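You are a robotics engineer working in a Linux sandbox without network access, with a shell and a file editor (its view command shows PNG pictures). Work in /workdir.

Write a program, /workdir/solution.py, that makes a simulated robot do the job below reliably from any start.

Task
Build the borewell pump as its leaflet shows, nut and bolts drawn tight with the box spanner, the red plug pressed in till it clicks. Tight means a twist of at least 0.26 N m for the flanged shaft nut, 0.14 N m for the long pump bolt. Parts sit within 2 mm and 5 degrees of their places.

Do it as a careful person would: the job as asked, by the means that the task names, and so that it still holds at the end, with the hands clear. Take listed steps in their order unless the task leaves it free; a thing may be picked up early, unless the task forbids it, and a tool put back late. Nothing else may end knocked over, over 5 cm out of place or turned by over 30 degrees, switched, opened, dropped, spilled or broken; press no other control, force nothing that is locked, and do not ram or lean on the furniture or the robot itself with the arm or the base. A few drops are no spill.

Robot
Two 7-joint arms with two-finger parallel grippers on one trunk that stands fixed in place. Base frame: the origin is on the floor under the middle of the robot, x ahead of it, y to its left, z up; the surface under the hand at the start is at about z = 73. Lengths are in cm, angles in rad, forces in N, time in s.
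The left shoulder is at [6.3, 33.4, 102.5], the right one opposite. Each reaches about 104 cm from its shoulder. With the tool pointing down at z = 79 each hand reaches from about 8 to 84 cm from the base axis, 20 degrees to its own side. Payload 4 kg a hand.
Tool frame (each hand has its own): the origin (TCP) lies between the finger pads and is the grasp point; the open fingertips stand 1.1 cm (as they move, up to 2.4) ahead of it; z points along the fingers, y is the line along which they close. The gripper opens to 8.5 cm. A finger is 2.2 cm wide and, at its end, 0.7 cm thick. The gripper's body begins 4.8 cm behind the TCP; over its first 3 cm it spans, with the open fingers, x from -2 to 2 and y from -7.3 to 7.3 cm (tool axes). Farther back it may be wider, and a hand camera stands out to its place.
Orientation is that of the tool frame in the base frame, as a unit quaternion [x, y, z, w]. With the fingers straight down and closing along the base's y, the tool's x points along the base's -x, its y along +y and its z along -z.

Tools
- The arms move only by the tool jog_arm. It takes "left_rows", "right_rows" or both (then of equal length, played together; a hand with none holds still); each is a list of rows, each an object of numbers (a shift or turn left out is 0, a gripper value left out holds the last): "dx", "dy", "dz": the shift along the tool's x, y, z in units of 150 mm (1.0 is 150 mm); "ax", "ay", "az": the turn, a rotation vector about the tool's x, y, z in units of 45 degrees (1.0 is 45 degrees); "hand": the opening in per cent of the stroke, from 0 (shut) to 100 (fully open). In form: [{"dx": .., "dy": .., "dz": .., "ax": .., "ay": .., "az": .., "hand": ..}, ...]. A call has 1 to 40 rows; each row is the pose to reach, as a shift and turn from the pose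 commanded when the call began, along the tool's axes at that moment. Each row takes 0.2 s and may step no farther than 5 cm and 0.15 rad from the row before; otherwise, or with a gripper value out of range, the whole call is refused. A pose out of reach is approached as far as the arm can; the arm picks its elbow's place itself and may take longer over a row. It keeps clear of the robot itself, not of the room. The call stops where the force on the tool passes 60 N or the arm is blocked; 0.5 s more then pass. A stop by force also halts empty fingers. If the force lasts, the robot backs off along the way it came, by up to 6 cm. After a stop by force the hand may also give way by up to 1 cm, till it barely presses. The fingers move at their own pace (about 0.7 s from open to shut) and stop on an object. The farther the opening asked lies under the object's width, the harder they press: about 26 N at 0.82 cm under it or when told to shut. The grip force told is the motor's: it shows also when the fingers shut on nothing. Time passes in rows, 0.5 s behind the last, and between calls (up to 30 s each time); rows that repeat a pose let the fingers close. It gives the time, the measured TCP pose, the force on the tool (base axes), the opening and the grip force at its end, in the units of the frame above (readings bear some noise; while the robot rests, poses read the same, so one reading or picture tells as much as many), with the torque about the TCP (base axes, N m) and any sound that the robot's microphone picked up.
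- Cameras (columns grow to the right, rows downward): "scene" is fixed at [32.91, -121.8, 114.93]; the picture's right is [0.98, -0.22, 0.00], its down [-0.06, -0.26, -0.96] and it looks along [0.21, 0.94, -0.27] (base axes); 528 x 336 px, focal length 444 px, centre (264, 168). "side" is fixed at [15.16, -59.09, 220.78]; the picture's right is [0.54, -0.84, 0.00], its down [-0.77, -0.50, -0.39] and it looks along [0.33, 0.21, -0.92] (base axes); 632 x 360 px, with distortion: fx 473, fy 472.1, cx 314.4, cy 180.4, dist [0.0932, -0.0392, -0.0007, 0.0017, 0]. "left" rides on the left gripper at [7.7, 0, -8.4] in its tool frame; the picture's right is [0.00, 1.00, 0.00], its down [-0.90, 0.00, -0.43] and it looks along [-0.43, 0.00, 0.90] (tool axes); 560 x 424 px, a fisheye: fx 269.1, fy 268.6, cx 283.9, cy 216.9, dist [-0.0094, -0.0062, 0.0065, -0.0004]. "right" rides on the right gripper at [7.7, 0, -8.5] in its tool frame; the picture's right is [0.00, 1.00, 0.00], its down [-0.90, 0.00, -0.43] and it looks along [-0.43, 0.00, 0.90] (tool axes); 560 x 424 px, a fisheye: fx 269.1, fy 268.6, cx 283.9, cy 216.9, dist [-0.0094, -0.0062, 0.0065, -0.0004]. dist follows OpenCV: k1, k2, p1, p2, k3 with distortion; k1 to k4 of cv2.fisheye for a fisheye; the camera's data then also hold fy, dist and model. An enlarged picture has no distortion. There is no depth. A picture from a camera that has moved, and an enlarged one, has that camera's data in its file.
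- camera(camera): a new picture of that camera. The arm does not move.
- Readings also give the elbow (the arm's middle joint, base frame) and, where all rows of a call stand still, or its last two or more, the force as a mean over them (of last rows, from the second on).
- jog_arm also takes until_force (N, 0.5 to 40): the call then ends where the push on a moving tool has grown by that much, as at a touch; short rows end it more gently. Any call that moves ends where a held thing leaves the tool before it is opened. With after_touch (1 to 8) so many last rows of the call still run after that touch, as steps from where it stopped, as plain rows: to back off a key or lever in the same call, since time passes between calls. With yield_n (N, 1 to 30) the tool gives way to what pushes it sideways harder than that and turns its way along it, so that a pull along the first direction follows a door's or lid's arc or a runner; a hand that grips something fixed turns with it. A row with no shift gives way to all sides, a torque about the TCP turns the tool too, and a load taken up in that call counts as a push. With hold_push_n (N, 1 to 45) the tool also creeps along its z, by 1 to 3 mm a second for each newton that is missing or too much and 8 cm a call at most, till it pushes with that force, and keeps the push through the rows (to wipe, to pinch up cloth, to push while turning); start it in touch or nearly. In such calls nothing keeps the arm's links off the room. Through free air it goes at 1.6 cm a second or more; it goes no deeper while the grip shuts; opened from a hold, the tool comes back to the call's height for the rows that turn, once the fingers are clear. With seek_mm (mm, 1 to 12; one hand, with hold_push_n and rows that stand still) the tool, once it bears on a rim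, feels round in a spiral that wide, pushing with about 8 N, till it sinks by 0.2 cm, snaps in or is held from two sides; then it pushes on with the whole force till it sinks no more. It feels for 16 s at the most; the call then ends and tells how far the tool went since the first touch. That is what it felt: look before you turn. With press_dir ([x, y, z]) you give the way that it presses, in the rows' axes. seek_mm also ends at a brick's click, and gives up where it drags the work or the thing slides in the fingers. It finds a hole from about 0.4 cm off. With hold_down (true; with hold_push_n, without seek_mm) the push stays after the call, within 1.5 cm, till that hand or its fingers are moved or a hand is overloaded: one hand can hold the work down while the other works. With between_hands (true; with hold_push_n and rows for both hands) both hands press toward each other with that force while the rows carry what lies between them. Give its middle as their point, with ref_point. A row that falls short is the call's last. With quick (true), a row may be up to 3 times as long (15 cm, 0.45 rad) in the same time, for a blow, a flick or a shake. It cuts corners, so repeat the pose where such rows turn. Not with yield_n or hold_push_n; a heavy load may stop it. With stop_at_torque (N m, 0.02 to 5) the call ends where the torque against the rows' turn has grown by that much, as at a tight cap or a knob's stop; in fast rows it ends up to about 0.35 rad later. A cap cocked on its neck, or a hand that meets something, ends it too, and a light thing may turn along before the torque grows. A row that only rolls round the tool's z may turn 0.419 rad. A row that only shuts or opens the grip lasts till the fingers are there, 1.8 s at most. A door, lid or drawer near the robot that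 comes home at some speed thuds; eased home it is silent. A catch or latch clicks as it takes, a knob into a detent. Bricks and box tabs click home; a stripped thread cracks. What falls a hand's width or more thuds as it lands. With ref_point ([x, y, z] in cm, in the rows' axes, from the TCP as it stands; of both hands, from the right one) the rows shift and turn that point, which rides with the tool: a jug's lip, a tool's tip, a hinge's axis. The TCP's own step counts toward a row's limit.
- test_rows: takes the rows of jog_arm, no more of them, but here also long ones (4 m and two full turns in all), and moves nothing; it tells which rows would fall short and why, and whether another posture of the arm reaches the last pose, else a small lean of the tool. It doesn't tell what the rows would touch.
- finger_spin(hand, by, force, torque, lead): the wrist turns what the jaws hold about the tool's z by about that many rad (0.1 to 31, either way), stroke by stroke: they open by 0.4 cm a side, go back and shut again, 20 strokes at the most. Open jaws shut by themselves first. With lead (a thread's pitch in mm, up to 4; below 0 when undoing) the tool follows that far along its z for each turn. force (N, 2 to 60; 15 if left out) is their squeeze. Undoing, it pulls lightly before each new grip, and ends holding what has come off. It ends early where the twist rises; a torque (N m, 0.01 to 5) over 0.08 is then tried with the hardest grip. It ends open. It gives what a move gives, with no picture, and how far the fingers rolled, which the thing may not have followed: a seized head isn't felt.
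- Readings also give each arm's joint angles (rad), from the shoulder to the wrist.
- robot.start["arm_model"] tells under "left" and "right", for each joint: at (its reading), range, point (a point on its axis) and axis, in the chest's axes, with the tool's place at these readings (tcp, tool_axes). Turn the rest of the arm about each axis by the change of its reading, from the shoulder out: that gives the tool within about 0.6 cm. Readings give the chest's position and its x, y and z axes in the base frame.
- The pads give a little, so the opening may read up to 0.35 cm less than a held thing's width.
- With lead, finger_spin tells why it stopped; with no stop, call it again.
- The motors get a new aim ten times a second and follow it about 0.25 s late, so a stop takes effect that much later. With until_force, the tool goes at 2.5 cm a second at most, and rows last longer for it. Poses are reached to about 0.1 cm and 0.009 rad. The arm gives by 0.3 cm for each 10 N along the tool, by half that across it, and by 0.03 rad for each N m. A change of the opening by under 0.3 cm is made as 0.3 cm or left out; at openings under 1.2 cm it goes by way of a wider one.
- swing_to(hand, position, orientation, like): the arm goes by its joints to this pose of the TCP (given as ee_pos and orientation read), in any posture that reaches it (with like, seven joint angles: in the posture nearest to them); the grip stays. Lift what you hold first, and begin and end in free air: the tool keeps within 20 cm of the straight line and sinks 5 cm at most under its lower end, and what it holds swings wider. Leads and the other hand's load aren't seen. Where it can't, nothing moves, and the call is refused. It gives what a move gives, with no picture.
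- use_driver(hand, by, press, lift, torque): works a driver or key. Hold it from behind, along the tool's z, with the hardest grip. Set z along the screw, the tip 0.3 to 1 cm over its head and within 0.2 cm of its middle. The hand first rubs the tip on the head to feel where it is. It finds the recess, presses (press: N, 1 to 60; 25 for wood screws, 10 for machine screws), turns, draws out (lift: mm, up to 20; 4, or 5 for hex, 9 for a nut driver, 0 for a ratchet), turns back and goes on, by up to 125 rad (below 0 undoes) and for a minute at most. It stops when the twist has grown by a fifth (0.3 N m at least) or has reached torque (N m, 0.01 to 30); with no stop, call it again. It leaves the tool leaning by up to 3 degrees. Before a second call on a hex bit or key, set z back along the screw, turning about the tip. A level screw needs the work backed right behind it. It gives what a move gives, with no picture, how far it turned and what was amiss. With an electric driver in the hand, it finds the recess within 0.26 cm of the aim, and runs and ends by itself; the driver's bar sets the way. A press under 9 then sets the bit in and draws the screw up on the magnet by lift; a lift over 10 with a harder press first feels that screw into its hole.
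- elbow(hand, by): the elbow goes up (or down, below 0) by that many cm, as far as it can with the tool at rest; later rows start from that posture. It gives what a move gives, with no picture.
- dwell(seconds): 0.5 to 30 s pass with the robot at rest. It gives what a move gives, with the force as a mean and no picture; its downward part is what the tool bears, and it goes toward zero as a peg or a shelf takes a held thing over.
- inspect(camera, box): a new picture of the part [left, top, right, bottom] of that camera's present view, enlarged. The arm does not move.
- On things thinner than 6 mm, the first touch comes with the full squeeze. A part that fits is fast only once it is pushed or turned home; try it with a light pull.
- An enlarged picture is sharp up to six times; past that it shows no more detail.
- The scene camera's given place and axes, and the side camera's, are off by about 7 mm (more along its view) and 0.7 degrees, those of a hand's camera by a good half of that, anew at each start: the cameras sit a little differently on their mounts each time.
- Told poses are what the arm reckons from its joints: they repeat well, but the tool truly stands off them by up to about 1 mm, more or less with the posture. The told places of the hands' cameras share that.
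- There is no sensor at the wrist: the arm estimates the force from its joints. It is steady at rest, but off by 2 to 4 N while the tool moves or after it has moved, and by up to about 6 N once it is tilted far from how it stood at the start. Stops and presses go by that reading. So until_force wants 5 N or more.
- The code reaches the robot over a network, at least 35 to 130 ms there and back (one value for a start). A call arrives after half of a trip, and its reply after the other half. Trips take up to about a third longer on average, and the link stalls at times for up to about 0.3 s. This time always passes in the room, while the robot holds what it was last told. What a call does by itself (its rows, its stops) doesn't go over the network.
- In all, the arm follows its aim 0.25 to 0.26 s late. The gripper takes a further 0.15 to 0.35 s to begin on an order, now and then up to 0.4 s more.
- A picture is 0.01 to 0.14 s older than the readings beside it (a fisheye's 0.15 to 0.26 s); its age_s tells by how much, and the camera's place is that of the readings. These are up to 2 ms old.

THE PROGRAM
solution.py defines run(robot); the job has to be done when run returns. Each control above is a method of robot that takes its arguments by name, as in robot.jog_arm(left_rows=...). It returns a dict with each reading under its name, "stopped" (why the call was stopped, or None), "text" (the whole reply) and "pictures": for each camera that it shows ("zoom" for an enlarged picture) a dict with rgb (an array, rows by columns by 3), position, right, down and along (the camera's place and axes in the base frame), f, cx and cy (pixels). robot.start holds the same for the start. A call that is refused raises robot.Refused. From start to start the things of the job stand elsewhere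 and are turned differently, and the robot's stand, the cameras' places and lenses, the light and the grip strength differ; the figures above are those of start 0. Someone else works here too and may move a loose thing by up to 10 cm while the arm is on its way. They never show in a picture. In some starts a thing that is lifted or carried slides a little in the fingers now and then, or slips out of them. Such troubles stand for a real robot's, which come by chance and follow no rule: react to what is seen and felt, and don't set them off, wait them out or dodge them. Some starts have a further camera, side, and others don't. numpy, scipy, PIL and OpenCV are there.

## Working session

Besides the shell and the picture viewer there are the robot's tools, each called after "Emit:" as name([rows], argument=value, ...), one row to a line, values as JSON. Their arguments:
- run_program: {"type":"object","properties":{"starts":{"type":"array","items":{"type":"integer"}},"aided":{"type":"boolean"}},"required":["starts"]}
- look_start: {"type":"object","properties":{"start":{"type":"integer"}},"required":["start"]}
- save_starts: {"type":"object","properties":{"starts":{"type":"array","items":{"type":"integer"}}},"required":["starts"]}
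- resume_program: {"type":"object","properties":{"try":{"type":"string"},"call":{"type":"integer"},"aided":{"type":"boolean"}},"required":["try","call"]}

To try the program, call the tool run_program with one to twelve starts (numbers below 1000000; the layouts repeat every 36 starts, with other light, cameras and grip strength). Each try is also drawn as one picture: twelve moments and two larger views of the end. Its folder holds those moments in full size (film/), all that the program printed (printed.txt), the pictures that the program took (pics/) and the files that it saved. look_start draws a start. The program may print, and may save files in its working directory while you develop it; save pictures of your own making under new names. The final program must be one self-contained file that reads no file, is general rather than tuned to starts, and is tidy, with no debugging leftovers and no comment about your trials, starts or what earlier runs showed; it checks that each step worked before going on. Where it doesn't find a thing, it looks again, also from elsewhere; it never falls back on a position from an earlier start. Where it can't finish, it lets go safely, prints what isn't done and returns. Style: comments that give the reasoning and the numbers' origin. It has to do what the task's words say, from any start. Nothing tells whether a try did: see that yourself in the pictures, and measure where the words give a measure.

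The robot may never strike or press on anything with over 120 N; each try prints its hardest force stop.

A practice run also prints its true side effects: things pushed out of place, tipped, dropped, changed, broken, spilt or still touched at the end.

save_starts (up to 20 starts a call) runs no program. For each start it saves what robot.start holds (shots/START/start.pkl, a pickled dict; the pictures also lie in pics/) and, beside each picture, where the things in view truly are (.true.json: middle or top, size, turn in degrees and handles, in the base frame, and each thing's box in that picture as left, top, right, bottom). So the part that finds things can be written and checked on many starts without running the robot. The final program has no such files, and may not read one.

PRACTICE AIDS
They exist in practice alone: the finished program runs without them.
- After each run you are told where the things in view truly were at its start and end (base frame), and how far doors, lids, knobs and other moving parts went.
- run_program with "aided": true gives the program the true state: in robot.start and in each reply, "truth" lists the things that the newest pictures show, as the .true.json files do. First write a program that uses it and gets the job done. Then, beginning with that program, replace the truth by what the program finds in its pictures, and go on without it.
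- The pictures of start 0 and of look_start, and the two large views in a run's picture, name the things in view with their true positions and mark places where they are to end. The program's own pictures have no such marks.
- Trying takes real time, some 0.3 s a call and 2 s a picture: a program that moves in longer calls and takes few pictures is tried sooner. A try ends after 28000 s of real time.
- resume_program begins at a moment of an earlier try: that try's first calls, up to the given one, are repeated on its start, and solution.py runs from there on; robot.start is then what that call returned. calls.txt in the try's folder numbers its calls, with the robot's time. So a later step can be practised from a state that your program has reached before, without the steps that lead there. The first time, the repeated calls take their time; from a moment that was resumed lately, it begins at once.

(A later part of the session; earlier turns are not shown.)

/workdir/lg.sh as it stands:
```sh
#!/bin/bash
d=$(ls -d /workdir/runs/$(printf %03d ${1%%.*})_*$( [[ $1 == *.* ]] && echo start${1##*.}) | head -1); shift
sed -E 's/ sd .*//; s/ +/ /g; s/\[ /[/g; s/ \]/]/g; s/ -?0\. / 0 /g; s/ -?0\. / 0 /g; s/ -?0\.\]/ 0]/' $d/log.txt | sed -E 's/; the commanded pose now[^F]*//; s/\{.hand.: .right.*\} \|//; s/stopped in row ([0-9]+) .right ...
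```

```bash
cd /workdir; W=170 ./lg.sh 66.52 "study|stock|turn|missed|SLIP|AGAIN|==|plan|push" 120 | cut -c1-170 | head -90
```

```text
 study impeller 92:0.21:-49 25:0.19:-52 20:0.19:-53 90:0.20:-57 90:0.18:-58
 #317,321 study impeller 0.21 tilt 92 mid [18.5 -14.42 77.2] low 2.01
 stock [('valv', 66.8, -39.0), ('bowl', 72.6, -51.0), ('bowl', 71.6, -20.0), ('head', 51.8, -38.0), ('impe', 79.4, 10.4), ('popp', 55.8, 21.0), ('plug', 45.8, -68.8), ('s
 study impeller 1:0.63:148 1:0.59:130 179:0.45:75 179:0.43:65 17:0.33:17
 #353,357 study impeller 0.63 tilt 1 mid [79.29 10.29 73.92] low -0.04
 turn left impeller tilt 0 -> 0 lean 20 -> 20 head -78 turn 90 at [52.894 3.582] drop -0.0
 plan impeller cost 0.0 lean 30 turn 60
 study impeller 1:0.70:171 1:0.62:137 179:0.47:76 179:0.45:69 16:0.34:22
 #391,395 study impeller 0.70 tilt 1 mid [53.11 3.64 73.86] low -0.09
 plan impeller cost 0.0 lean 30 turn 60
== impeller 3 at call 411 t 791
 plan bowl cost 0.7 lean 30 turn 40
 plan bowl cost 0.7 lean 30 turn 40
== bowl 3 at call 430 t 826
 stock [('valv', 66.8, -39.0), ('bowl', 72.6, -50.8), ('head', 51.8, -38.0), ('impe', 56.8, -37.4), ('popp', 55.8, 21.0), ('plug', 45.8, -68.8), ('slee', 49.0, -9.8)]
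 study impeller 17:0.33:14 18:0.31:6 3:0.31:4 178:0.28:-9 19:0.27:-15
 #462,466 study impeller 0.33 tilt 17 mid [56.97 -37.4 74.79] low 0.52
 stock [('valv', 66.8, -38.8), ('bowl', 72.4, -51.2), ('head', 51.8, -38.0), ('popp', 55.8, 21.0), ('plug', 45.8, -68.8), ('slee', 49.0, -9.8), ('impe~', 19.0, -15.2)]
 study impeller 89:0.37:35 92:0.20:-50 18:0.19:-55 3:0.17:-61 94:0.18:-63
 #498,502 study impeller 0.37 tilt 89 mid [18.14 -12.72 74.59] low -0.61
 turn right impeller tilt 89 -> 89 lean 15 -> 15 head 180 turn 90 at [31.51 -8.35] drop 0.0
 missed 3.6 [0. 0 0]
 study impeller 89:0.37:38 91:0.37:36 91:0.20:-56 93:0.18:-61 16:0.16:-67
 #512,516 study impeller 0.37 tilt 89 mid [18.37 -10.63 75.52] low 0.33
 turn right impeller tilt 89 -> 0 lean -35 -> 54 head -0 turn 90 at [31.51 -8.35] drop 0.8
 study impeller 90:0.38:39 91:0.20:-50 91:0.19:-56 2:0.18:-58 18:0.17:-63
 #532,536 study impeller 0.38 tilt 90 mid [18.11 -7.8 75.5] low 0.32
 turn right impeller tilt 90 -> 0 lean -45 -> 45 head 180 turn 90 at [31.51 -8.35] drop 0.8
 missed 3.6 [0. 0 0]
 study impeller 91:0.21:-45 89:0.21:-45 7:0.18:-60 176:0.17:-63 6:0.16:-67
 #546,550 study impeller 0.21 tilt 91 mid [18.78 -5.64 74.7] low -0.49
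 stock [('valv', 66.8, -39.0), ('bowl', 72.6, -50.8), ('head', 51.8, -38.0), ('popp', 55.8, 21.0), ('plug', 45.8, -68.8), ('slee', 49.0, -9.8)]
 stock [('valv', 66.8, -39.0), ('bowl', 72.6, -50.8), ('head', 51.8, -38.0), ('popp', 55.8, 21.0), ('plug', 45.8, -68.8), ('slee', 49.0, -9.8)]
 study impeller 19:0.33:17 18:0.32:12 19:0.31:4 0:0.30:-0 1:0.29:-6
 #615,619 study impeller 0.33 tilt 19 mid [56.81 -37.39 74.29] low -0.01
 stock [('valv', 66.8, -38.8), ('bowl', 72.4, -51.2), ('head', 51.8, -38.0), ('popp', 55.8, 21.0), ('plug', 45.8, -68.8), ('slee', 48.8, -9.8), ('impe~', 18.8, -17.6)]
 study impeller 90:0.31:3 90:0.30:0 4:0.18:-59 2:0.17:-63 19:0.17:-63
 #651,658 study impeller 0.31 tilt 90 mid [18.81 -14.68 74.14] low -1.04
 stock [('valv', 66.8, -39.0), ('bowl', 72.6, -51.0), ('head', 51.8, -38.0), ('popp', 55.8, 21.0), ('plug', 45.8, -68.8), ('slee', 48.8, -9.8)]
 stock [('valv', 66.8, -39.0), ('bowl', 72.6, -50.8), ('head', 51.8, -38.0), ('popp', 55.8, 21.0), ('plug', 45.8, -68.8), ('slee', 49.0, -9.8)]
 study impeller 91:0.20:-52 89:0.19:-57 177:0.18:-57 6:0.16:-68 178:0.16:-69
 #718,722 study impeller 0.20 tilt 91 mid [18.07 -5.68 75.89] low 0.70
 stock [('valv', 66.8, -38.8), ('bowl', 72.4, -51.2), ('head', 51.8, -38.0), ('popp', 55.8, 21.0), ('plug', 45.8, -68.8), ('slee', 48.8, -9.8)]
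AGAIN ~~~~~~~^^
 stock [('valv', 66.8, -39.0), ('bowl', 72.6, -51.0), ('head', 51.8, -38.0), ('impe', 57.0, -37.4), ('popp', 55.8, 21.0), ('plug', 45.8, -68.8), ('slee', 48.8, -9.8)]
 study impeller 16:0.34:22 17:0.32:11 3:0.31:4 2:0.30:0 15:0.29:-4
 #784,788 study impeller 0.34 tilt 16 mid [56.78 -37.36 74.01] low -0.23
 stock [('valv', 66.8, -39.0), ('bowl', 72.6, -50.8), ('head', 51.8, -38.0), ('popp', 55.8, 21.0), ('plug', 45.8, -68.8), ('slee', 49.0, -9.8)]
 stock [('valv', 66.8, -38.8), ('bowl', 72.4, -51.2), ('head', 51.8, -38.0), ('popp', 55.8, 21.0), ('plug', 45.8, -68.8), ('slee', 48.8, -9.8), ('impe~', 18.8, -17.4)]
 study impeller 89:0.35:27 91:0.34:23 3:0.16:-64 2:0.16:-66 20:0.16:-68
 #853,860 study impeller 0.35 tilt 89 mid [18.16 -14.83 74.65] low -0.55
 turn right impeller tilt 89 -> 89 lean 40 -> 40 head 180 turn 90 at [31.51 -8.35] drop 0.0
 missed 3.56 [0. 0 0]
 study impeller 89:0.35:27 90:0.18:-62 92:0.18:-63 91:0.17:-68 21:0.16:-70
 #870,878 study impeller 0.35 tilt 89 mid [18.36 -12.88 75.79] low 0.60
 turn right impeller tilt 89 -> 0 lean -35 -> 54 head -1 turn 90 at [31.51 -8.35] drop 0.8
 study impeller 90:0.37:35 90:0.36:33 21:0.18:-59 93:0.18:-63 93:0.18:-65
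 #894,898 study impeller 0.37 tilt 90 mid [18.1 -10.06 75.66] low 0.47
 turn right impeller tilt 90 -> 90 lean -5 -> -5 head -0 turn 90 at [31.51 -8.35] drop 0.0
 study impeller 91:0.36:28 176:0.19:-53 178:0.19:-54 17:0.19:-55 92:0.18:-59
 #914,918 study impeller 0.36 tilt 91 mid [18.08 -7.68 75.42] low 0.23
 turn right impeller tilt 91 -> 0 lean -45 -> 46 head 180 turn 90 at [31.51 -8.35] drop 0.8
 missed 3.63 [0. 0 0]
 study impeller 90:0.24:-33 8:0.19:-55 8:0.19:-55 92:0.19:-56 177:0.16:-65
 #928,932 study impeller 0.24 tilt 90 mid [17.55 -7.26 75.07] low -0.11
 stock [('valv', 66.8, -39.0), ('bowl', 72.4, -51.0), ('head', 51.8, -38.0), ('popp', 55.8, 21.0), ('plug', 45.8, -68.8), ('slee', 48.8, -9.8)]
 stock [('valv', 66.8, -39.0), ('bowl', 72.6, -50.8), ('head', 51.8, -38.0), ('popp', 55.8, 21.0), ('plug', 45.8, -69.0), ('slee', 49.0, -9.8)]
 study impeller 20:0.33:16 17:0.33:14 16:0.32:10 16:0.31:6 1:0.31:3
 #997,1001 study impeller 0.33 tilt 20 mid [56.81 -37.41 74.39] low 0.08
 stock [('valv', 66.8, -38.8), ('bowl', 72.4, -51.2), ('head', 51.8, -38.0), ('popp', 55.8, 21.0), ('plug', 45.8, -68.8), ('slee', 48.8, -9.8), ('impe~', 19.0, -13.2)]
 study impeller 89:0.36:30 91:0.36:29 89:0.18:-57 90:0.18:-61 5:0.17:-64
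 #1033,1037 study impeller 0.36 tilt 89 mid [18.18 -10.8 75.68] low 0.48
 turn right impeller tilt 89 -> 89 lean -5 -> -5 head -0 turn 90 at [31.51 -8.35] drop 0.0
 study impeller 91:0.38:41 89:0.35:28 90:0.19:-54 93:0.19:-58 178:0.15:-68
 #1053,1057 study impeller 0.38 tilt 91 mid [18.07 -8. 75.5] low 0.31
 turn right impeller tilt 91 -> 0 lean -45 -> 46 head 180 turn 90 at [31.51 -8.35] drop 0.8
 missed 3.63 [0. 0 0]
 study impeller 89:0.28:-9 92:0.19:-54 8:0.18:-58 177:0.17:-61 90:0.18:-62
 #1067,1071 study impeller 0.28 tilt 89 mid [17.56 -7.69 74.98] low -0.21
 stock [('valv', 66.8, -39.0), ('bowl', 72.6, -50.8), ('head', 51.8, -38.0), ('popp', 55.8, 21.0), ('plug', 45.8, -68.8), ('slee', 48.8, -9.8)]
AGAIN ~~~~~~~^^
 stock [('valv', 66.8, -39.0), ('bowl', 72.6, -50.8), ('head', 51.8, -38.0), ('impe', 57.0, -37.4), ('popp', 55.8, 21.0), ('plug', 45.8, -68.8), ('slee', 49.0, -9.8)]
 study impeller 20:0.33:17 16:0.33:16 17:0.30:-2 0:0.29:-6 2:0.28:-7
 #1138,1142 study impeller 0.33 tilt 20 mid [56.81 -37.41 74.38] low 0.06
 stock [('valv', 66.8, -38.8), ('bowl', 72.4, -51.2), ('head', 51.8, -38.0), ('popp', 55.8, 21.0), ('plug', 45.8, -68.8), ('slee', 48.8, -9.8), ('impe~', 18.8, -17.4)]
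 study impeller 89:0.36:32 91:0.35:24 2:0.17:-60 4:0.17:-61 21:0.17:-62
 #1174,1181 study impeller 0.36 tilt 89 mid [18.14 -14.78 74.63] low -0.56
 turn right impeller tilt 89 -> 89 lean 15 -> 15 head 180 turn 90 at [31.51 -8.35] drop 0.0
 missed 3.63 [0. 0 0]
 study impeller 91:0.29:-4 89:0.20:-53 92:0.18:-62 91:0.17:-66 19:0.17:-66
```

```bash
cd /workdir; cat ov.py | head -40; W=170 ./lg.sh 66.52 "SLIP|==|study|plan" 900 | head -32 | cut -c1-150; python3 ov.py 66.52 420 462 466 498 502 615 619
```

```text
import sys,glob,cv2,numpy as np
d=glob.glob('/workdir/runs/%03d_*%s'%(int(sys.argv[1].split('.')[0]),'start'+sys.argv[1].split('.')[1] if '.' in sys.argv[1] else ''))[0]
size=int(sys.argv[2]); ims=[]
import pickle,os
fs=sys.argv[3:] or [f[-8:-4] for f in sorted(glob.glob(d+'/o*.jpg'))]
for n in fs:
    raw=n.endswith('r'); n=int(n.rstrip('r')); f=d+'/o%04d.jpg'%n
    im=cv2.imread(f) if os.path.exists(f) and not raw else pickle.load(open(d+'/v%04d.pkl'%n,'rb'))['rgb'][...,::-1].copy()
    im=cv2.resize(im,(size,size*im.shape[0]//im.shape[1]),interpolation=cv2.INTER_AREA); im=cv2.copyMakeBorder(im,0,size-im.shape[0],0,0,0); cv2.putText(im,str(n),(3,14),0,.5,(0,255,255),1); ims.append(im)
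c=min(len(ims),max(1,1260//size)); ims+=[0*ims[0]]*(-len(ims)%c)
cv2.imwrite('/workdir/v/a.png',np.vstack([np.hstack(ims[i:i+c]) for i in range(0,len(ims),c)]))
== raise the arms at call 4 t 17
== look round at call 73 t 124
 plan washer cost 4.2 lean 30 turn 30
 plan washer cost 4.2 lean 30 turn 30
== thrust washer at call 97 t 204
 plan impeller cost 1.6 lean 30 turn 60
 plan impeller cost 1.6 lean 30 turn 60
== impeller 1 at call 117 t 242
 plan bowl cost 0.4 lean 30 turn 81
 plan bowl cost 0.4 lean 30 turn 81
== bowl 1 at call 136 t 277
 plan impeller cost 0.4 lean 30 turn 60
 plan impeller cost 0.4 lean 30 turn 60
SLIP the impeller keeps slipping out of the fingers [63.73 -29.39 88.2]
 plan impeller cost 0.4 lean 30 turn 60
 study impeller 91:0.10:-76 13:0.10:-94 86:0.09:-97 177:0.09:-99 92:0.09:-100
 #156,160 study impeller 0.10 tilt 91 mid [70. -32.41 77.11] low 1.92
 plan impeller cost 0.0 lean 30 turn 60
 study impeller 0:0.69:164 1:0.62:137 179:0.48:80 180:0.47:75 16:0.38:40
 #196,200 study impeller 0.69 tilt 0 mid [59.28 14.32 73.88] low -0.07
 plan impeller cost 0.0 lean 30 turn 60
== impeller 2 at call 216 t 419
 plan bowl cost 0.0 lean 30 turn 61
 plan bowl cost 0.0 lean 30 turn 61
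== bowl 2 at call 235 t 453
 study impeller 16:0.33:16 19:0.33:13 18:0.30:-0 2:0.29:-4 178:0.29:-5
 #239,243 study impeller 0.33 tilt 16 mid [56.95 -37.41 74.77] low 0.51
 study impeller 90:0.39:46 91:0.32:10 90:0.20:-53 89:0.19:-56 20:0.16:-66
 #275,279 study impeller 0.39 tilt 90 mid [18.12 -13.13 74.61] low -0.58
 study impeller 92:0.21:-49 25:0.19:-52 20:0.19:-53 90:0.20:-57 90:0.18:-58
 #317,321 study impeller 0.21 tilt 92 mid [18.5 -14.42 77.2] low 2.01
 study impeller 1:0.63:148 1:0.59:130 179:0.45:75 179:0.43:65 17:0.33:17
```

View /workdir/v/a.png

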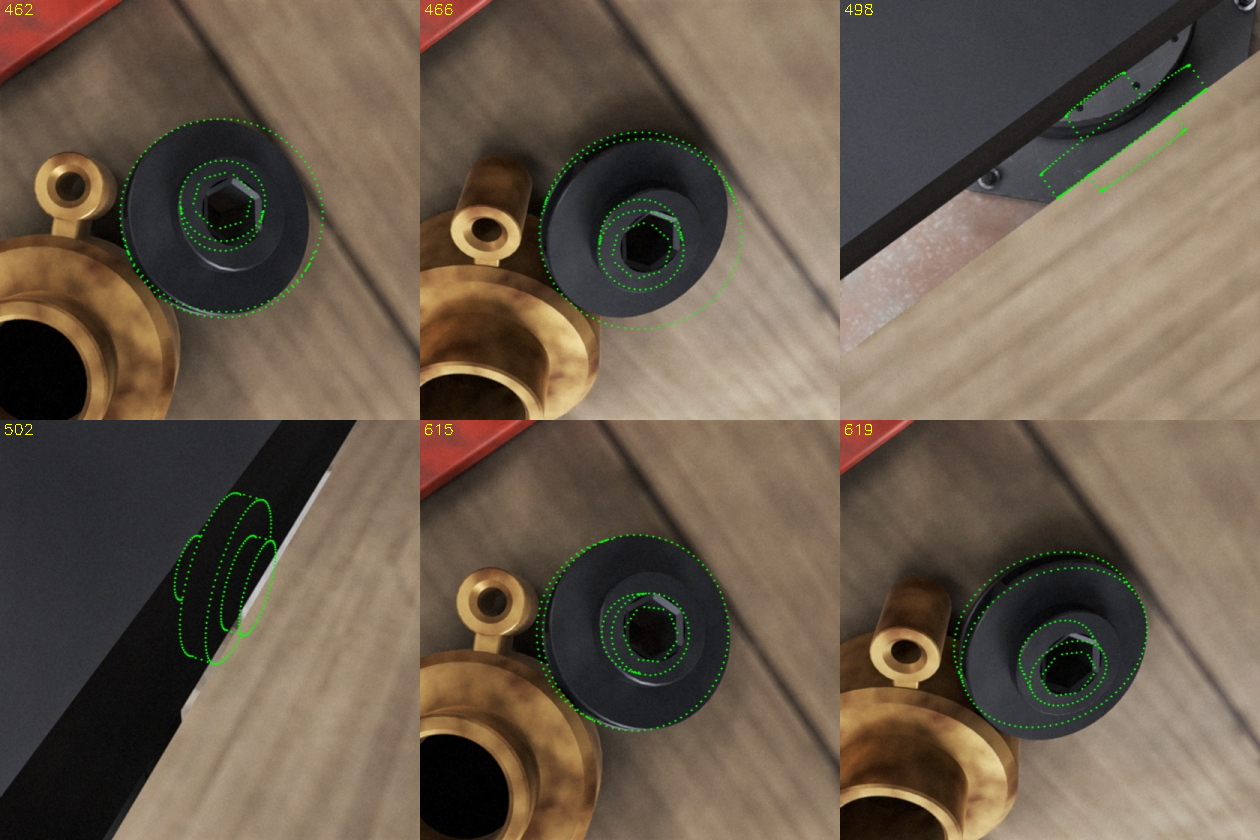

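```bash
cd /workdir; cat src/f_survey.py src/g_room.py; cat t16.py; cat dev.py
```

```text
# ---------------------------------------------------------------- finding things by their colour

GRAIN = 0.2  # cm per cell of the maps.
PIVOT = 8.5  # A fallen bolt is sought by its middle and the spanner by its handle: both lie this far up.


def blank(image, points, value=0):
    """Fills the hull of these pixels."""
    cv2.fillConvexPoly(image, cv2.convexHull(np.int32(np.rint(points))), value)


def mean_over(image, mask):
    return cv2.filter2D(image, -1, mask / mask.sum())


def cover(view, sticks, places, axes, slack):
    """For many poses at once, the share of a thing's sticks that stand out in their colour from
    what lies to both sides of them. `slack` is the cm by which a pose may miss."""
    log = np.log(view.smooth(max(1.0, round(slack * view.scale(places[0]) / 2))))
    shares = []
    for a, b, radius, weights in sticks:
        hue = log @ weights
        steps = 2 * round(math.dist(a, b) / (0.8 + 3 * slack) + 0.5)
        points = places[:, None] + (axes @ np.linspace(a, b, 2 * steps + 1)[1::2].T).swapaxes(1, 2)
        uv = view.project(points)
        across = view.project(points + unit(np.cross((axes @ np.subtract(b, a))[:, None], points - view.cam.p))) - uv
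        flanks = [np.subtract(*(map_coordinates(hue, (uv + side * off * across).T[::-1], order=1, mode='nearest')
                                for off in (0.6 * radius, radius + 0.15 + slack))) for side in (-1, 1)]
        shares.append(np.clip(np.minimum(*flanks), -0.3, 0.8).mean(0) / 0.8)
    return np.average(shares, axis=0, weights=[math.dist(a, b) + 1 for a, b, _, _ in sticks])


def trace(views, thing, room):
    """The pose of a long thing that may lie or lean any way. Its edges drown in highlights and
    shadows, so a swarm of poses is bred toward those that cover its colours best."""
    kind, sticks, dice, pivot = thing.kind, LONG[thing.kind], np.random.default_rng(0), PIVOT * UP
    spine, tops = np.vstack([np.linspace(a, b, 8) for a, b, _, _ in sticks]) - pivot, room.heights(0, 0, thing)
    places, axes = np.tile(thing.pose(pivot), (20000, 1)), np.tile(thing.pose.R, (20000, 1, 1))
    if kind is SPANNER:
        axes[1000:] = Rotation.random(19000, dice).as_matrix()
    for size in (2.5, *np.geomspace(1.0, 0.02, 16)):
        jump = size * dice.uniform(0, 1, (len(places), 1)) ** 0.5
        places = places + jump * dice.normal(size=places.shape)
        axes = spin(jump / 8 * dice.normal(size=places.shape)) @ axes
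        # Some try it swung round the spanner's handle, which shows best; for a bolt that includes end for end.
        axes[::3] = axes[::3] @ spin(dice.integers(24, size=(len(axes[::3]), 1)) * [15 * DEG, 0, 0])
        places[:, 2] += np.maximum(room.table + 0.25 - places[:, 2] - (axes[:, 2] @ spine.T).min(1), 0)
        scores = np.mean([cover(view, sticks, places - axes @ pivot, axes, min(size / 2, 0.4)) for view in views], 0)
        # It neither floats nor, unless it stands in its hole, passes through anything.
        gaps = room.clearance(tops, places[:, None] + spine @ axes.swapaxes(1, 2))
        scores -= 0.08 * np.clip(gaps.min(1) - 1 - size, 0, 4)
        scores -= 0.3 * np.clip(-gaps - size, 0, 1).mean(1) * (np.abs(axes[:, 2, 2]) < 0.97)
        best = np.argsort(-scores)[:60].repeat(30)
        places, axes = places[best], axes[best]
    pose = Pose(places[0] - axes[0] @ pivot, axes[0])
    for start in (0.4, 0.2) if kind is SPANNER else ():  # From so near, the spanner's edges do help.
        pose = refine(views, kind.shape, pose, leeway(0.6, 5), start).pose
    # Nearly flat, it does lie flat; and the spanner can stand only upright.
    for rest, within in ((kind.rests[0] * DEG, 2 * DEG), (0, 12 * DEG * (kind is SPANNER))):
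        if abs(pose.tilt - rest) < within:
            axis = unit(pose.R[:, 2] * [1, 1, 0]) * math.sin(rest) + UP * math.cos(rest)
            pose = pose.turned(swing_onto(pose.R[:, 2], axis), pose(pivot))
    return Fit(pose, scores.max())


class Survey:
    """Maps of the table from a round of pictures, out to the reach of the arm."""

    def __init__(self, views, room):
        self.views, self.room, self.table = views, room, room.table
        self.cells = np.dstack(np.meshgrid(np.arange(15, 97, GRAIN), np.arange(-95, 40, GRAIN), 0.0))
        self.open = [np.ones(view.rgb.shape[:2], np.float32) for view in views]  # Pixels not yet explained.
        self.tints = []
        for view in views:
            log = np.log(view.smooth(0.6))
            tint = np.dstack([log[..., 0] - log[..., 1], log[..., 2] - log[..., 1], log[..., 1]])
            uv, weight = self.lookup(view, self.table)
            under = cv2.remap(tint, uv, None, cv2.INTER_LINEAR)
            self.tints.append(tint - np.median(under[weight > 0.1], axis=0))  # Most of it is bare table.
        # How unlike the table each pixel is: wood varies far more in brightness than in hue.
        self.odd = [np.linalg.norm(tint / np.float32([0.03, 0.04, 0.3]), axis=2) for tint in self.tints]
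        # Things are sought only on the table top: within the hull of the widest stretch of wood.
        wood = np.uint8(self.mosaic([np.float32(odd < 3) for odd in self.odd], self.table) > 0.6)
        stretches, _ = cv2.findContours(cv2.erode(wood, None, iterations=4), cv2.RETR_EXTERNAL, cv2.CHAIN_APPROX_NONE)
        hull = cv2.convexHull(max(stretches, key=cv2.contourArea))
        self.top = cv2.erode(cv2.fillConvexPoly(0 * wood, hull, 1), None, iterations=7)
        self.free = self.top.copy()
        self.edge = np.float32(hull * GRAIN + self.cells[0, 0, :2])

    def lookup(self, view, z):
        """The pixel of each cell at height z, and how well the view shows it."""
        places = self.cells[2::5, 2::5] + z * UP
        flat = places.reshape(-1, 3)
        weight = view.shows(flat) * np.clip(1 - np.hypot(*(flat - view.cam.p)[:, :2].T) / 42, 0, 1) ** 2
        return [cv2.resize(np.float32(a), self.cells.shape[1::-1])
                for a in (view.project(places), cv2.erode(weight.reshape(places.shape[:2]), None))]

    def mosaic(self, images, z):
        total, weights = 0, 1e-4
        for view, image, unhidden in zip(self.views, images, self.open):
            uv, weight = self.lookup(view, z)
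            weight *= cv2.remap(unhidden, uv, None, cv2.INTER_LINEAR)
            total, weights = total + weight * cv2.remap(image, uv, None, cv2.INTER_LINEAR), weights + weight
        return total / weights

    def likeness(self, colour, z):
        """Per cell, the share of the pictures in which it has this colour rather than the table's."""
        spread = np.float32(np.abs(colour) * 0.15 + [0.035, 0.035, 0.22])
        owns = [np.linalg.norm((tint - np.float32(colour)) / spread, axis=2) for tint in self.tints]
        return self.mosaic([np.clip((odd - own) / 1.5, 0, 1) * np.clip(3.2 - own, 0, 1)
                            for odd, own in zip(self.odd, owns)], z)

    def claim(self, thing):
        """Marks a thing as explained: nothing else is sought where it stands, nor in its pixels."""
        for pose, bulk in thing.blocks:
            foot = pose(outline(bulk, 0.3))
            foot = np.vstack(np.linspace(foot, np.roll(foot, 1, axis=0), 8))  # The lens bends long sides.
            corners = np.vstack([foot, foot + (bulk[3] + 0.2) * pose.R[:, 2]])
            blank(self.free, (corners - self.cells[0, 0])[:, :2] / GRAIN)
            for view, unhidden in zip(self.views, self.open):
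                blank(unhidden, view.project(corners))

    def claim_only(self, things):
        self.free, self.open = self.top.copy(), [np.ones_like(unhidden) for unhidden in self.open]
        for thing in things:
            self.claim(thing)

    def peaks(self, score, bulk, turn, count, least, lift=0.0):
        """The poses of a bulk, turned by up to so many degrees, at which `score` is highest.
        That takes a patch of places in the bulk's frame and gives a map."""
        half = int((math.hypot(*bulk[:2]) + bulk[2] + 2.5) / GRAIN)
        patch = np.dstack(np.meshgrid(*[np.arange(-half, half + 1) * GRAIN] * 2, 0.0))
        yaws = np.arange(-45, turn - 45, 4 if bulk[1] else 180) * DEG
        scores = [score(patch @ about_z(yaw)) for yaw in yaws]
        best, found = np.max(scores, axis=0), []
        while len(found) < count and best.max() > least:
            cell = np.unravel_index(best.argmax(), best.shape)
            yaw = yaws[np.argmax([score[cell] for score in scores])]
            found.append(Pose(self.cells[cell] + (self.table + lift) * UP, about_z(yaw)))
            found[-1].score = best.max()  # DBG
            best[outside(found[-1].inv()(self.cells), bulk) < bulk[2] + 1] = -1
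        return found

    def sightings(self, kind, count=1, lift=0.0, least=0.2, bulk=None):
        """The best places where the kind's colour fills its outline (or that of another bulk)
        and bare wood surrounds it."""
        bulk, face = (bulk, bulk[3]) if bulk else (kind.bulk, kind.face)
        like = self.likeness(kind.colour, self.table + lift + face) * self.free
        odd = self.mosaic([np.clip(odd - 2.5, 0, 1) for odd in self.odd], self.table) * self.free
        around = like + (0 if kind in (NUT, SPANNER) else 0.5) * odd  # These two may lie on the tray.

        def score(patch):
            out = outside(patch, bulk)
            band = (out > 0.7) & (out < 2.2)
            if kind is LEAFLET:  # Only its foot is sought; the rest of the board rises behind that.
                band &= patch[..., 0] < bulk[0]
            return mean_over(like, out <= 0) - mean_over(around, band)

        return self.peaks(score, bulk, 90 if kind is LEAFLET else 180, count, least, lift)

    def rods(self, count):
        """Lines as long as a bolt that are bluer than what lies to either side of them."""
        blues = [np.clip(tint[..., 1] - tint[..., 0], -0.05, 0.2) / 0.2 for tint in self.tints]
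        hue = self.mosaic(blues, self.table + 1)

        def score(patch):
            line, *sides = (mean_over(hue, outside(patch - [x, 0, 0], (0.3, 8, 0)) <= 0) for x in (0, -1, 1))
            return (line - np.maximum(*sides)) * self.top

        return self.peaks(score, (0, 8, 0.3), 180, count, 0.1)

    def standing(self, kind, count):
        return [] if kind in LONG else self.sightings(kind, count)

    def fallen(self, kind, count):
        """Rough poses of things of this kind that lie on their sides."""
        flat = about_z(math.pi / 2) @ spin([0, kind.rests[0] * DEG, 0])
        if kind not in LONG:
            lump = (0, 0, math.sqrt(kind.radius * kind.height / 2), kind.radius)
            return [kind.resting(pose.p, pose.R @ flat) for pose in self.sightings(kind, count, least=0.05, bulk=lump)]
        # A long one may lean on something, so the nearest pictures have to bear it out.
        fits, handle = [], (0, 0, 1.2, 1.2)
        for pose in self.rods(count + 2) if kind is BOLT else self.sightings(kind, count, least=0.05, bulk=handle):
            nearest = sorted(self.views, key=lambda view: np.linalg.norm(view.cam.p - pose.p))[:3]
            fits.append(trace(nearest, Thing(kind, Pose(pose.p + UP, pose.R @ flat) @ Pose(-PIVOT * UP)), self.room))
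            print('   rough', kind.name, '%.2f %.2f' % (pose.score, fits[-1].score), pose.p, fits[-1].pose([0, 0, kind.height / 2]), '%.0f' % (fits[-1].pose.tilt / DEG))  # DBG
        return [fit.pose for fit in sorted(fits, key=lambda fit: -fit.score) if fit.score > 0.1]

    def fixture(self, kind):
        """A big thing that stays put: found by its colour, then set right by its edges."""
        for pose in self.sightings(kind):
            fits = [refine(self.views, kind.shape, pose @ Pose([0, y, 0]), leeway([1, 1, 0], [0, 0, 4]), 0.6)
                    for y in (-0.8, 0, 0.8)]
            best = max(fits, key=lambda fit: fit.score).pose
            return Thing(kind, refine(self.views, kind.shape, best, leeway([1, 1, 0], [0, 0, 4]), 0.3).pose)
        raise Trouble(f'the {kind.name} is nowhere to be seen')


# ---------------------------------------------------------------- keeping clear of things

def skin(low, high, gap):
    """Points on the faces of a box."""
    ticks = [np.linspace(a, b, int((b - a) / gap) + 2) for a, b in zip(low, high)]
    grid = np.stack(np.meshgrid(*ticks), -1).reshape(-1, 3)
    return grid[((grid == low) | (grid == high)).any(1)]


def hand_skin(opening):
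    """Points on the hand, in the tool frame: finger, links and palm, then cameras and wrist."""
    h, tip = opening / 2, fingertip(opening)
    crank = 0.58 - math.asin((h - 0.56) / 5.715)  # The outer link runs from the finger's heel to a crank.
    link = np.linspace((0, h + 2.57, tip - 5.3), (0, 3.06 + 3.17 * math.cos(crank), -9 + 3.17 * math.sin(crank)), 6)
    half = np.vstack([skin((-1.1, h, tip - 0.7), (1.1, h + 0.7, tip), 0.4),
                      skin((-1.1, h, tip - 3.8), (1.1, h + 1.3, tip - 0.7), 0.6),
                      skin((-1.4, h, tip - 5.5), (1.4, h + 3.2, tip - 3.8), 0.8),
                      *[skin(joint - (1.1, 1.8, 0.8), joint + (1.1, 0.8, 0.8), 1.2) for joint in link],
                      skin((-2, 0, -10), (2, 4.3, -4.8), 1.0), skin((-6, 0, -12.5), (-3.5, 2.5, -7.8), 1.3),
                      skin((3.5, 0, -12.8), (10.5, 1.9, -7.6), 1.3), skin((3.5, 0, -17.5), (8.7, 5.2, -12.8), 1.3)])
    wrist = [outline((0, 0, 4.8)) - z * UP for z in np.arange(9.5, WRIST + 5, 1.3)]
    return np.vstack([half, half * [1, -1, 1], *wrist])


def grasp_skin(width):
    """Points on the hand both as it comes down round a thing of this width and as it holds it."""
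    return np.vstack([hand_skin(width + GAPE), hand_skin(width)])


GAPE = 1.6  # The jaws come down this much wider than the thing.
FIST = hand_skin(0)
RUN_UP = 0.5  # A push begins this far from the part.


def pushes(kind):
    """Tool poses from which the shut fingertips push a part, standing at the origin, along x.
    They keep a flat side ahead and may lean over the part; the straightest come first."""
    pads = FIST[:, 2] > fingertip(0) - 3.7
    leans = itertools.product((0, -12, 15, -25, 30, -38, 40, -48, 48, 55),
                              (0, -10, 10, -20, 20, -33, 33, -45, 45, -52, 52))
    for fore, side in sorted(leans, key=np.linalg.norm):
        for quarter in range(4):
            R = spin([0, fore * DEG, 0]) @ spin([side * DEG, 0, 0]) @ hand_axes(quarter * 90 * DEG, 0)
            pose = Pose([0, 0, 0.3 - (FIST @ R[2]).min()], R)  # The hand stays 3 mm over the table.
            pose = pose.moved(-pose([0, 0, (1.0 - pose.p[2]) / R[2, 2]]) * [1, 1, 0])  # Centred 1 cm up.
            x, y, z = pose(FIST).T
            if pads[z.argmin()]:
                touch = x[pads & (z < kind.height + 0.3)].max() + kind.radius  # The part's middle as it is pushed.
                if (np.hypot(x - touch - RUN_UP / 2, y) > kind.radius + RUN_UP)[~pads & (z < kind.height + 0.3)].all():
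                    yield pose.moved([-touch - RUN_UP, 0, 0])


class Room:
    """The things on the table. All of them stand on it, so a map of heights tells what is free."""
    CORNER, CELLS = np.array([-10.0, -130.0]), (1100, 750)

    def __init__(self):
        self.table = 73.0  # As told; the base's measured place replaces it.
        self.edge = None  # The outline of the table top, as far as it was seen.
        self.things = []
        self.dropped = set()  # Kinds of which a part has fallen, and so may lie any way up.

    def inside(self, point):
        """How far a place lies within the table top."""
        return cv2.pointPolygonTest(self.edge, (float(point[0]), float(point[1])), True)

    def heights(self, margin, floor=0.0, but=None, brush=0.0):
        """The map, with each thing grown by a margin and nothing lower than `floor` over the table.
        Tall things are grown wider still: they may lean by 2 degrees. The bolts in the rack are
        made thinner by `brush`: one that is brushed merely tips in its hole."""
        tops = np.full(self.CELLS, self.table + floor, np.float32)
        blocks = []
        for thing in (thing for thing in self.things if thing is not but):
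            for pose, bulk in thing.blocks:
                sway = 0.035 * max(bulk[3] * pose.R[2, 2] - 5, 0)
                foot = outline(bulk, margin + sway - brush * (thing.kind is BOLT and thing.perched))
                blocks.append(pose(np.vstack([foot - margin * UP, foot + (bulk[3] + margin) * UP])))
        for corners in sorted(blocks, key=lambda corners: corners[:, 2].max()):
            if corners[:, 2].max() > self.table + floor:
                blank(tops, (corners[:, :2] - self.CORNER) / GRAIN, corners[:, 2].max())
        return tops

    def clearance(self, tops, points):
        """How high each point is over the map."""
        cells = np.clip(np.rint((points[..., :2] - self.CORNER) / GRAIN), 0, np.array(self.CELLS[::-1]) - 1).astype(int)
        return points[..., 2] - tops[cells[..., 1], cells[..., 0]]

    def shortfall(self, tops, points):
        """By how much the points have to rise to clear the map."""
        return -self.clearance(tops, points).min()
from dev import *
import builtins
K={k.name:k for k in globals().values() if isinstance(k,Kind)}
ims=[]
def RM(r):
    cks=sorted(int(os.path.basename(p)[2:-4]) for p in glob.glob(RD(r)+'/ck*.txt')); room=CK(r,cks[0] if cks[0]>50 else cks[1]).room; room.things=[t for t in room.things if not t.loose]; return room
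for a in sys.argv[1:]:
    r,n=a.split(':'); name,p,R,per,table,ns=pickle.load(open(RD(r)+'/s%04d.pkl'%int(n),'rb')); V=[VW(r,k) for k in ns]
    th=Thing(K[name],Pose(p,R),True,per); t=time.time(); room=RM(r); f=trace(V,th,room) if th.kind in LONG else attitude(V,th,table)
    print(a,'%.0fs %.2f tilt %.0f'%(time.time()-t,f.score,f.pose.tilt/DEG),f.pose([0,0,th.kind.height/2]))
    ims+=[cv2.resize(overlay(v,th.kind.shape,f.pose),(210,210),interpolation=cv2.INTER_AREA) for v in V]
tile(ims,6,'v/a.png')
import pickle, glob, json, sys, os, time
import numpy as np, cv2
np.set_printoptions(precision=3,suppress=True,linewidth=160)
for f in sorted(glob.glob('/workdir/src/*.py')): exec(compile(open(f).read(),f,'exec'))
def L(f): return pickle.load(open(f+'.pkl','rb'))
def overlay(view,shape,pose,gain=1.0,up=1,col=(0,255,0),im=None):
    if im is None:
        im=(255*(view.rgb/255.)**(1/gain)).astype(np.uint8)
        im=cv2.resize(im,None,fx=up,fy=up,interpolation=cv2.INTER_CUBIC)
    pts,_=view.edge_points(shape,pose)
    for u,v in (view.project(pose(pts))+0.5)*up-0.5:
        cv2.circle(im,(int(round(u*8)),int(round(v*8))),7,col,-1,cv2.LINE_AA,3)
    return im
def tile(ims,cols,out):
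    h=max(i.shape[0] for i in ims); w=max(i.shape[1] for i in ims); R=(len(ims)+cols-1)//cols
    S=np.zeros((h*R,w*cols,3),np.uint8)
    for k,i in enumerate(ims): S[(k//cols)*h:(k//cols)*h+i.shape[0],(k%cols)*w:(k%cols)*w+i.shape[1]]=i
    cv2.imwrite(out,S[...,::-1])
def label(im,t): cv2.putText(im,t,(4,14),0,0.5,(255,255,0),1,cv2.LINE_AA); return im
def P6(x): return Pose(x[:3],spin(x[3:]))
def bundle(pics,build,D,poses,pose_of,pose_sig,fix0=None,fix_sig=(.4,.4,.4,.007,.007,.007),dsig=0.15,fixed=(),tool_sig=(.03,.0005),reach=(0.12,0.08,0.05,0.03,0.02,0.02),tools=None,verbose=True):
    "dims D (dict), object poses (list), pose_of[view]; returns D,poses,fix,views"
    keys=[k for k in D if k not in fixed]; D=dict(D); D0=dict(D); fix=fix0 or Pose([0,0,0])
    nv=len(pics); err=[Pose([0,0,0]) for _ in pics]
    sig=np.r_[fix_sig,np.tile(pose_sig,len(poses)) if np.ndim(pose_sig)==1 else np.ravel(pose_sig),np.tile([tool_sig[0]]*3+[tool_sig[1]]*3,nv),[dsig]*len(keys)]
    tot=np.zeros(len(sig)); views=[View(p,None,*(tools[i] if tools else ())) for i,p in enumerate(pics)]
    def state(x):
        f=fix@P6(x[:6]); ps=[Pose(p.p+x[6+6*i:9+6*i],spin(x[9+6*i:12+6*i])@p.R) for i,p in enumerate(poses)]
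        o=6+6*len(poses); es=[e@P6(x[o+6*i:o+6*i+6]) for i,e in enumerate(err)]
        d=dict(D); d.update({k:D[k]+x[o+6*nv+i] for i,k in enumerate(keys)})
        return f,ps,es,d
    for rc in reach:
        s=build(D); obs=[]
        for i,v in enumerate(views):
            v.cam=v.told@fix@err[i]; pose=poses[pose_of[i]]
            idx=np.nonzero(~s.hides(s.off,pose.inv()(v.cam.p))&v.shows(pose(s.pts)))[0]
            R=max(1.6,rc*v.scale(pose(s.pts[idx].mean(0))))
            uv,n=v.normals(pose,s.pts[idx],s.tan[idx]); m,w=v.match(uv,n,R,max(1.0,round(R/2.5)/2))
            obs.append((idx,uv+n*m[:,None],n,w,R/2.5))
        def res(x,dims=False):
            f,ps,es,d=state(x); pts=build(d).pts if dims else s.pts
            if len(pts)!=len(s.pts): return None
            return np.concatenate([((v.project(ps[pose_of[i]](pts[o[0]]),v.told@f@es[i])-o[1])*o[2]).sum(1) for i,(v,o) in enumerate(zip(views,obs))])
        r0=res(tot*0); Jm=np.zeros((len(r0),len(sig)))
        for j in range(len(sig)):
            if sig[j]>0:
                for e in (1e-5,-1e-5):
                    x=np.zeros(len(sig)); x[j]=e; r=res(x,j>=len(sig)-len(keys))
                    if r is not None: Jm[:,j]=(r-r0)/e*sig[j]; break
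        W=np.concatenate([o[3] for o in obs]); G=np.concatenate([np.full(len(o[3]),o[4]) for o in obs]); st=np.zeros(len(sig))
        for _ in range(5):
            w=W/(1+((r0+Jm@st)/G)**2)/G**2/10
            H=Jm.T@(Jm*w[:,None])+np.eye(len(sig))
            st=np.linalg.solve(H,-Jm.T@(w*r0)-tot)
        tot+=st; fix,poses,err,D=state(st*sig); left=r0+Jm@st
    sd=np.sqrt(np.diag(np.linalg.inv(H)))*sig
    for i,v in enumerate(views): v.cam=v.told@fix@err[i]
    if verbose:
        print('score %.2f'%(W*np.exp(-(left/1.6/G)**2)).mean(),'fix',fix.p,Rotation.from_matrix(fix.R).as_rotvec()/DEG,'sd',sd[:3],sd[3:6]/DEG)
        print({k:round(D[k],3) for k in D}); print('  sd',{k:round(sd[len(sig)-len(keys)+i],3) for i,k in enumerate(keys) if sd[len(sig)-len(keys)+i]>0.015})
    return D,poses,fix,views,err
np.set_printoptions(legacy='1.25')
def rect(view,O,U,V,ur,vr,s=100,gain=1.0,step=0.5):
    u=np.arange(ur[0],ur[1],1/s); v=np.arange(vr[1],vr[0],-1/s)
    P=np.array(O,float)+u[None,:,None]*np.array(U,float)+v[:,None,None]*np.array(V,float)
    im=cv2.remap(view.rgb,view.project(P).astype(np.float32),None,cv2.INTER_CUBIC)
    if gain!=1: im=(255*(im/255.)**(1/gain)).astype(np.uint8)
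    o=im.copy()
    for g in np.arange(np.ceil(ur[0]/step)*step,ur[1],step):
        x=int(round((g-ur[0])*s)); cv2.line(o,(x,0),(x,len(v)),(0,255,255),1)
    for g in np.arange(np.ceil(vr[0]/step)*step,vr[1],step):
        y=int(round((vr[1]-g)*s)); cv2.line(o,(0,y),(len(u),y),(0,255,255),1)
    im=cv2.addWeighted(im,0.75,o,0.25,0)
    for g in np.arange(np.ceil(ur[0]/step/2)*step*2,ur[1],step*2): cv2.putText(im,'%g'%g,(int((g-ur[0])*s)+2,10),0,0.35,(255,0,255),1)
    for g in np.arange(np.ceil(vr[0]/step/2)*step*2,vr[1],step*2): cv2.putText(im,'%g'%g,(2,int((vr[1]-g)*s)-2),0,0.35,(255,0,255),1)
    return im
def ray(view,uv):
    x=(np.array(uv,float)-view.centre)/view.f
    return unit(view.cam.R@np.r_[x,1])
def tri(*obs):
    A=0;b=0
    for v,uv in obs:
        d=ray(v,uv); M=np.eye(3)-np.outer(d,d); A=A+M; b=b+M@v.cam.p
    return np.linalg.solve(A,b)
def onz(v,uv,z):
    d=ray(v,uv); return v.cam.p+d*(z-v.cam.p[2])/d[2]
def LV(f):
    d=pickle.load(open(f if f.endswith('.pkl') else f+'.pkl','rb')); v=View.__new__(View); v.screen=None; v.__dict__.update(d); v.soft={}; v.fields={}
    for k in ('told','cam','tool'):
        if d[k] is not None: setattr(v,k,Pose(*d[k]))
    return v
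def truth(k):
    T={}
    for f in glob.glob('/workdir/shots/%d/pics/*.true.json'%k):
        for t in json.load(open(f))['things']: T[(t['name'],tuple(t['centre']))]=t
    return list(T.values())
def RD(r):
    r=str(r); return glob.glob('/workdir/runs/%03d_*%s'%(int(r.split('.')[0]),'start'+r.split('.')[1] if '.' in r else ''))[0]
def VW(r,n): return LV(RD(r)+'/v%04d'%n)
def FT(r,n,name):
    _,p,R,gp,gR=pickle.load(open(RD(r)+'/f%04d_%s.pkl'%(n,name),'rb')); return Pose(p,R),Pose(gp,gR)
def dd(a,b): return (a.beyond(b)/np.repeat([1,DEG],3)).round(2)
def CK(r,n):
    import base64,zlib
    K={k:v for k,v in globals().items() if isinstance(v,Kind)}
    def dec(x):
        if isinstance(x,list): return [dec(v) for v in x]
        if x[0]=='K': return K[x[1]]
        if x[0]=='V': return x[1]
        if x[0]=='S': return {dec(v) for v in x[1]}
        if x[0]=='D': return {dec(k):dec(v) for k,v in x[1]}
        c=globals()[{'Fitter':'Builder','Arm':'Picker'}.get(x[1],x[1])]; o=c.__new__(c); o.__dict__.update({k:dec(v) for k,v in x[2].items()}); return o
    f=dec(pickle.loads(zlib.decompress(base64.b64decode(open(RD(r)+'/ck%d.txt'%n).read())))[1]); f.hand.room=f.room
    if hasattr(f,'left'): f.left.room=f.room
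    return f
def plan_map(f,out='/workdir/v/a.png',margin=0.0,extra=()):
    t=f.room.heights(margin,0)-f.room.table; im=cv2.applyColorMap(np.uint8(np.clip(np.sqrt(t)*55,0,255)),cv2.COLORMAP_TURBO)
    px=lambda p:tuple(int(v) for v in np.rint((np.array(p[:2])-f.room.CORNER)/GRAIN))
    cv2.polylines(im,[np.int32((f.room.edge.reshape(-1,2)-f.room.CORNER)/GRAIN)],True,(255,255,255))
    for P in extra:
        for p in P: cv2.circle(im,px(p),0,(255,255,255))
    x0,y0=px((20,-90)); x1,y1=px((100,35)); cv2.imwrite(out,np.ascontiguousarray(im[y0:y1,x0:x1].transpose(1,0,2)[::-1,::-1]))
```

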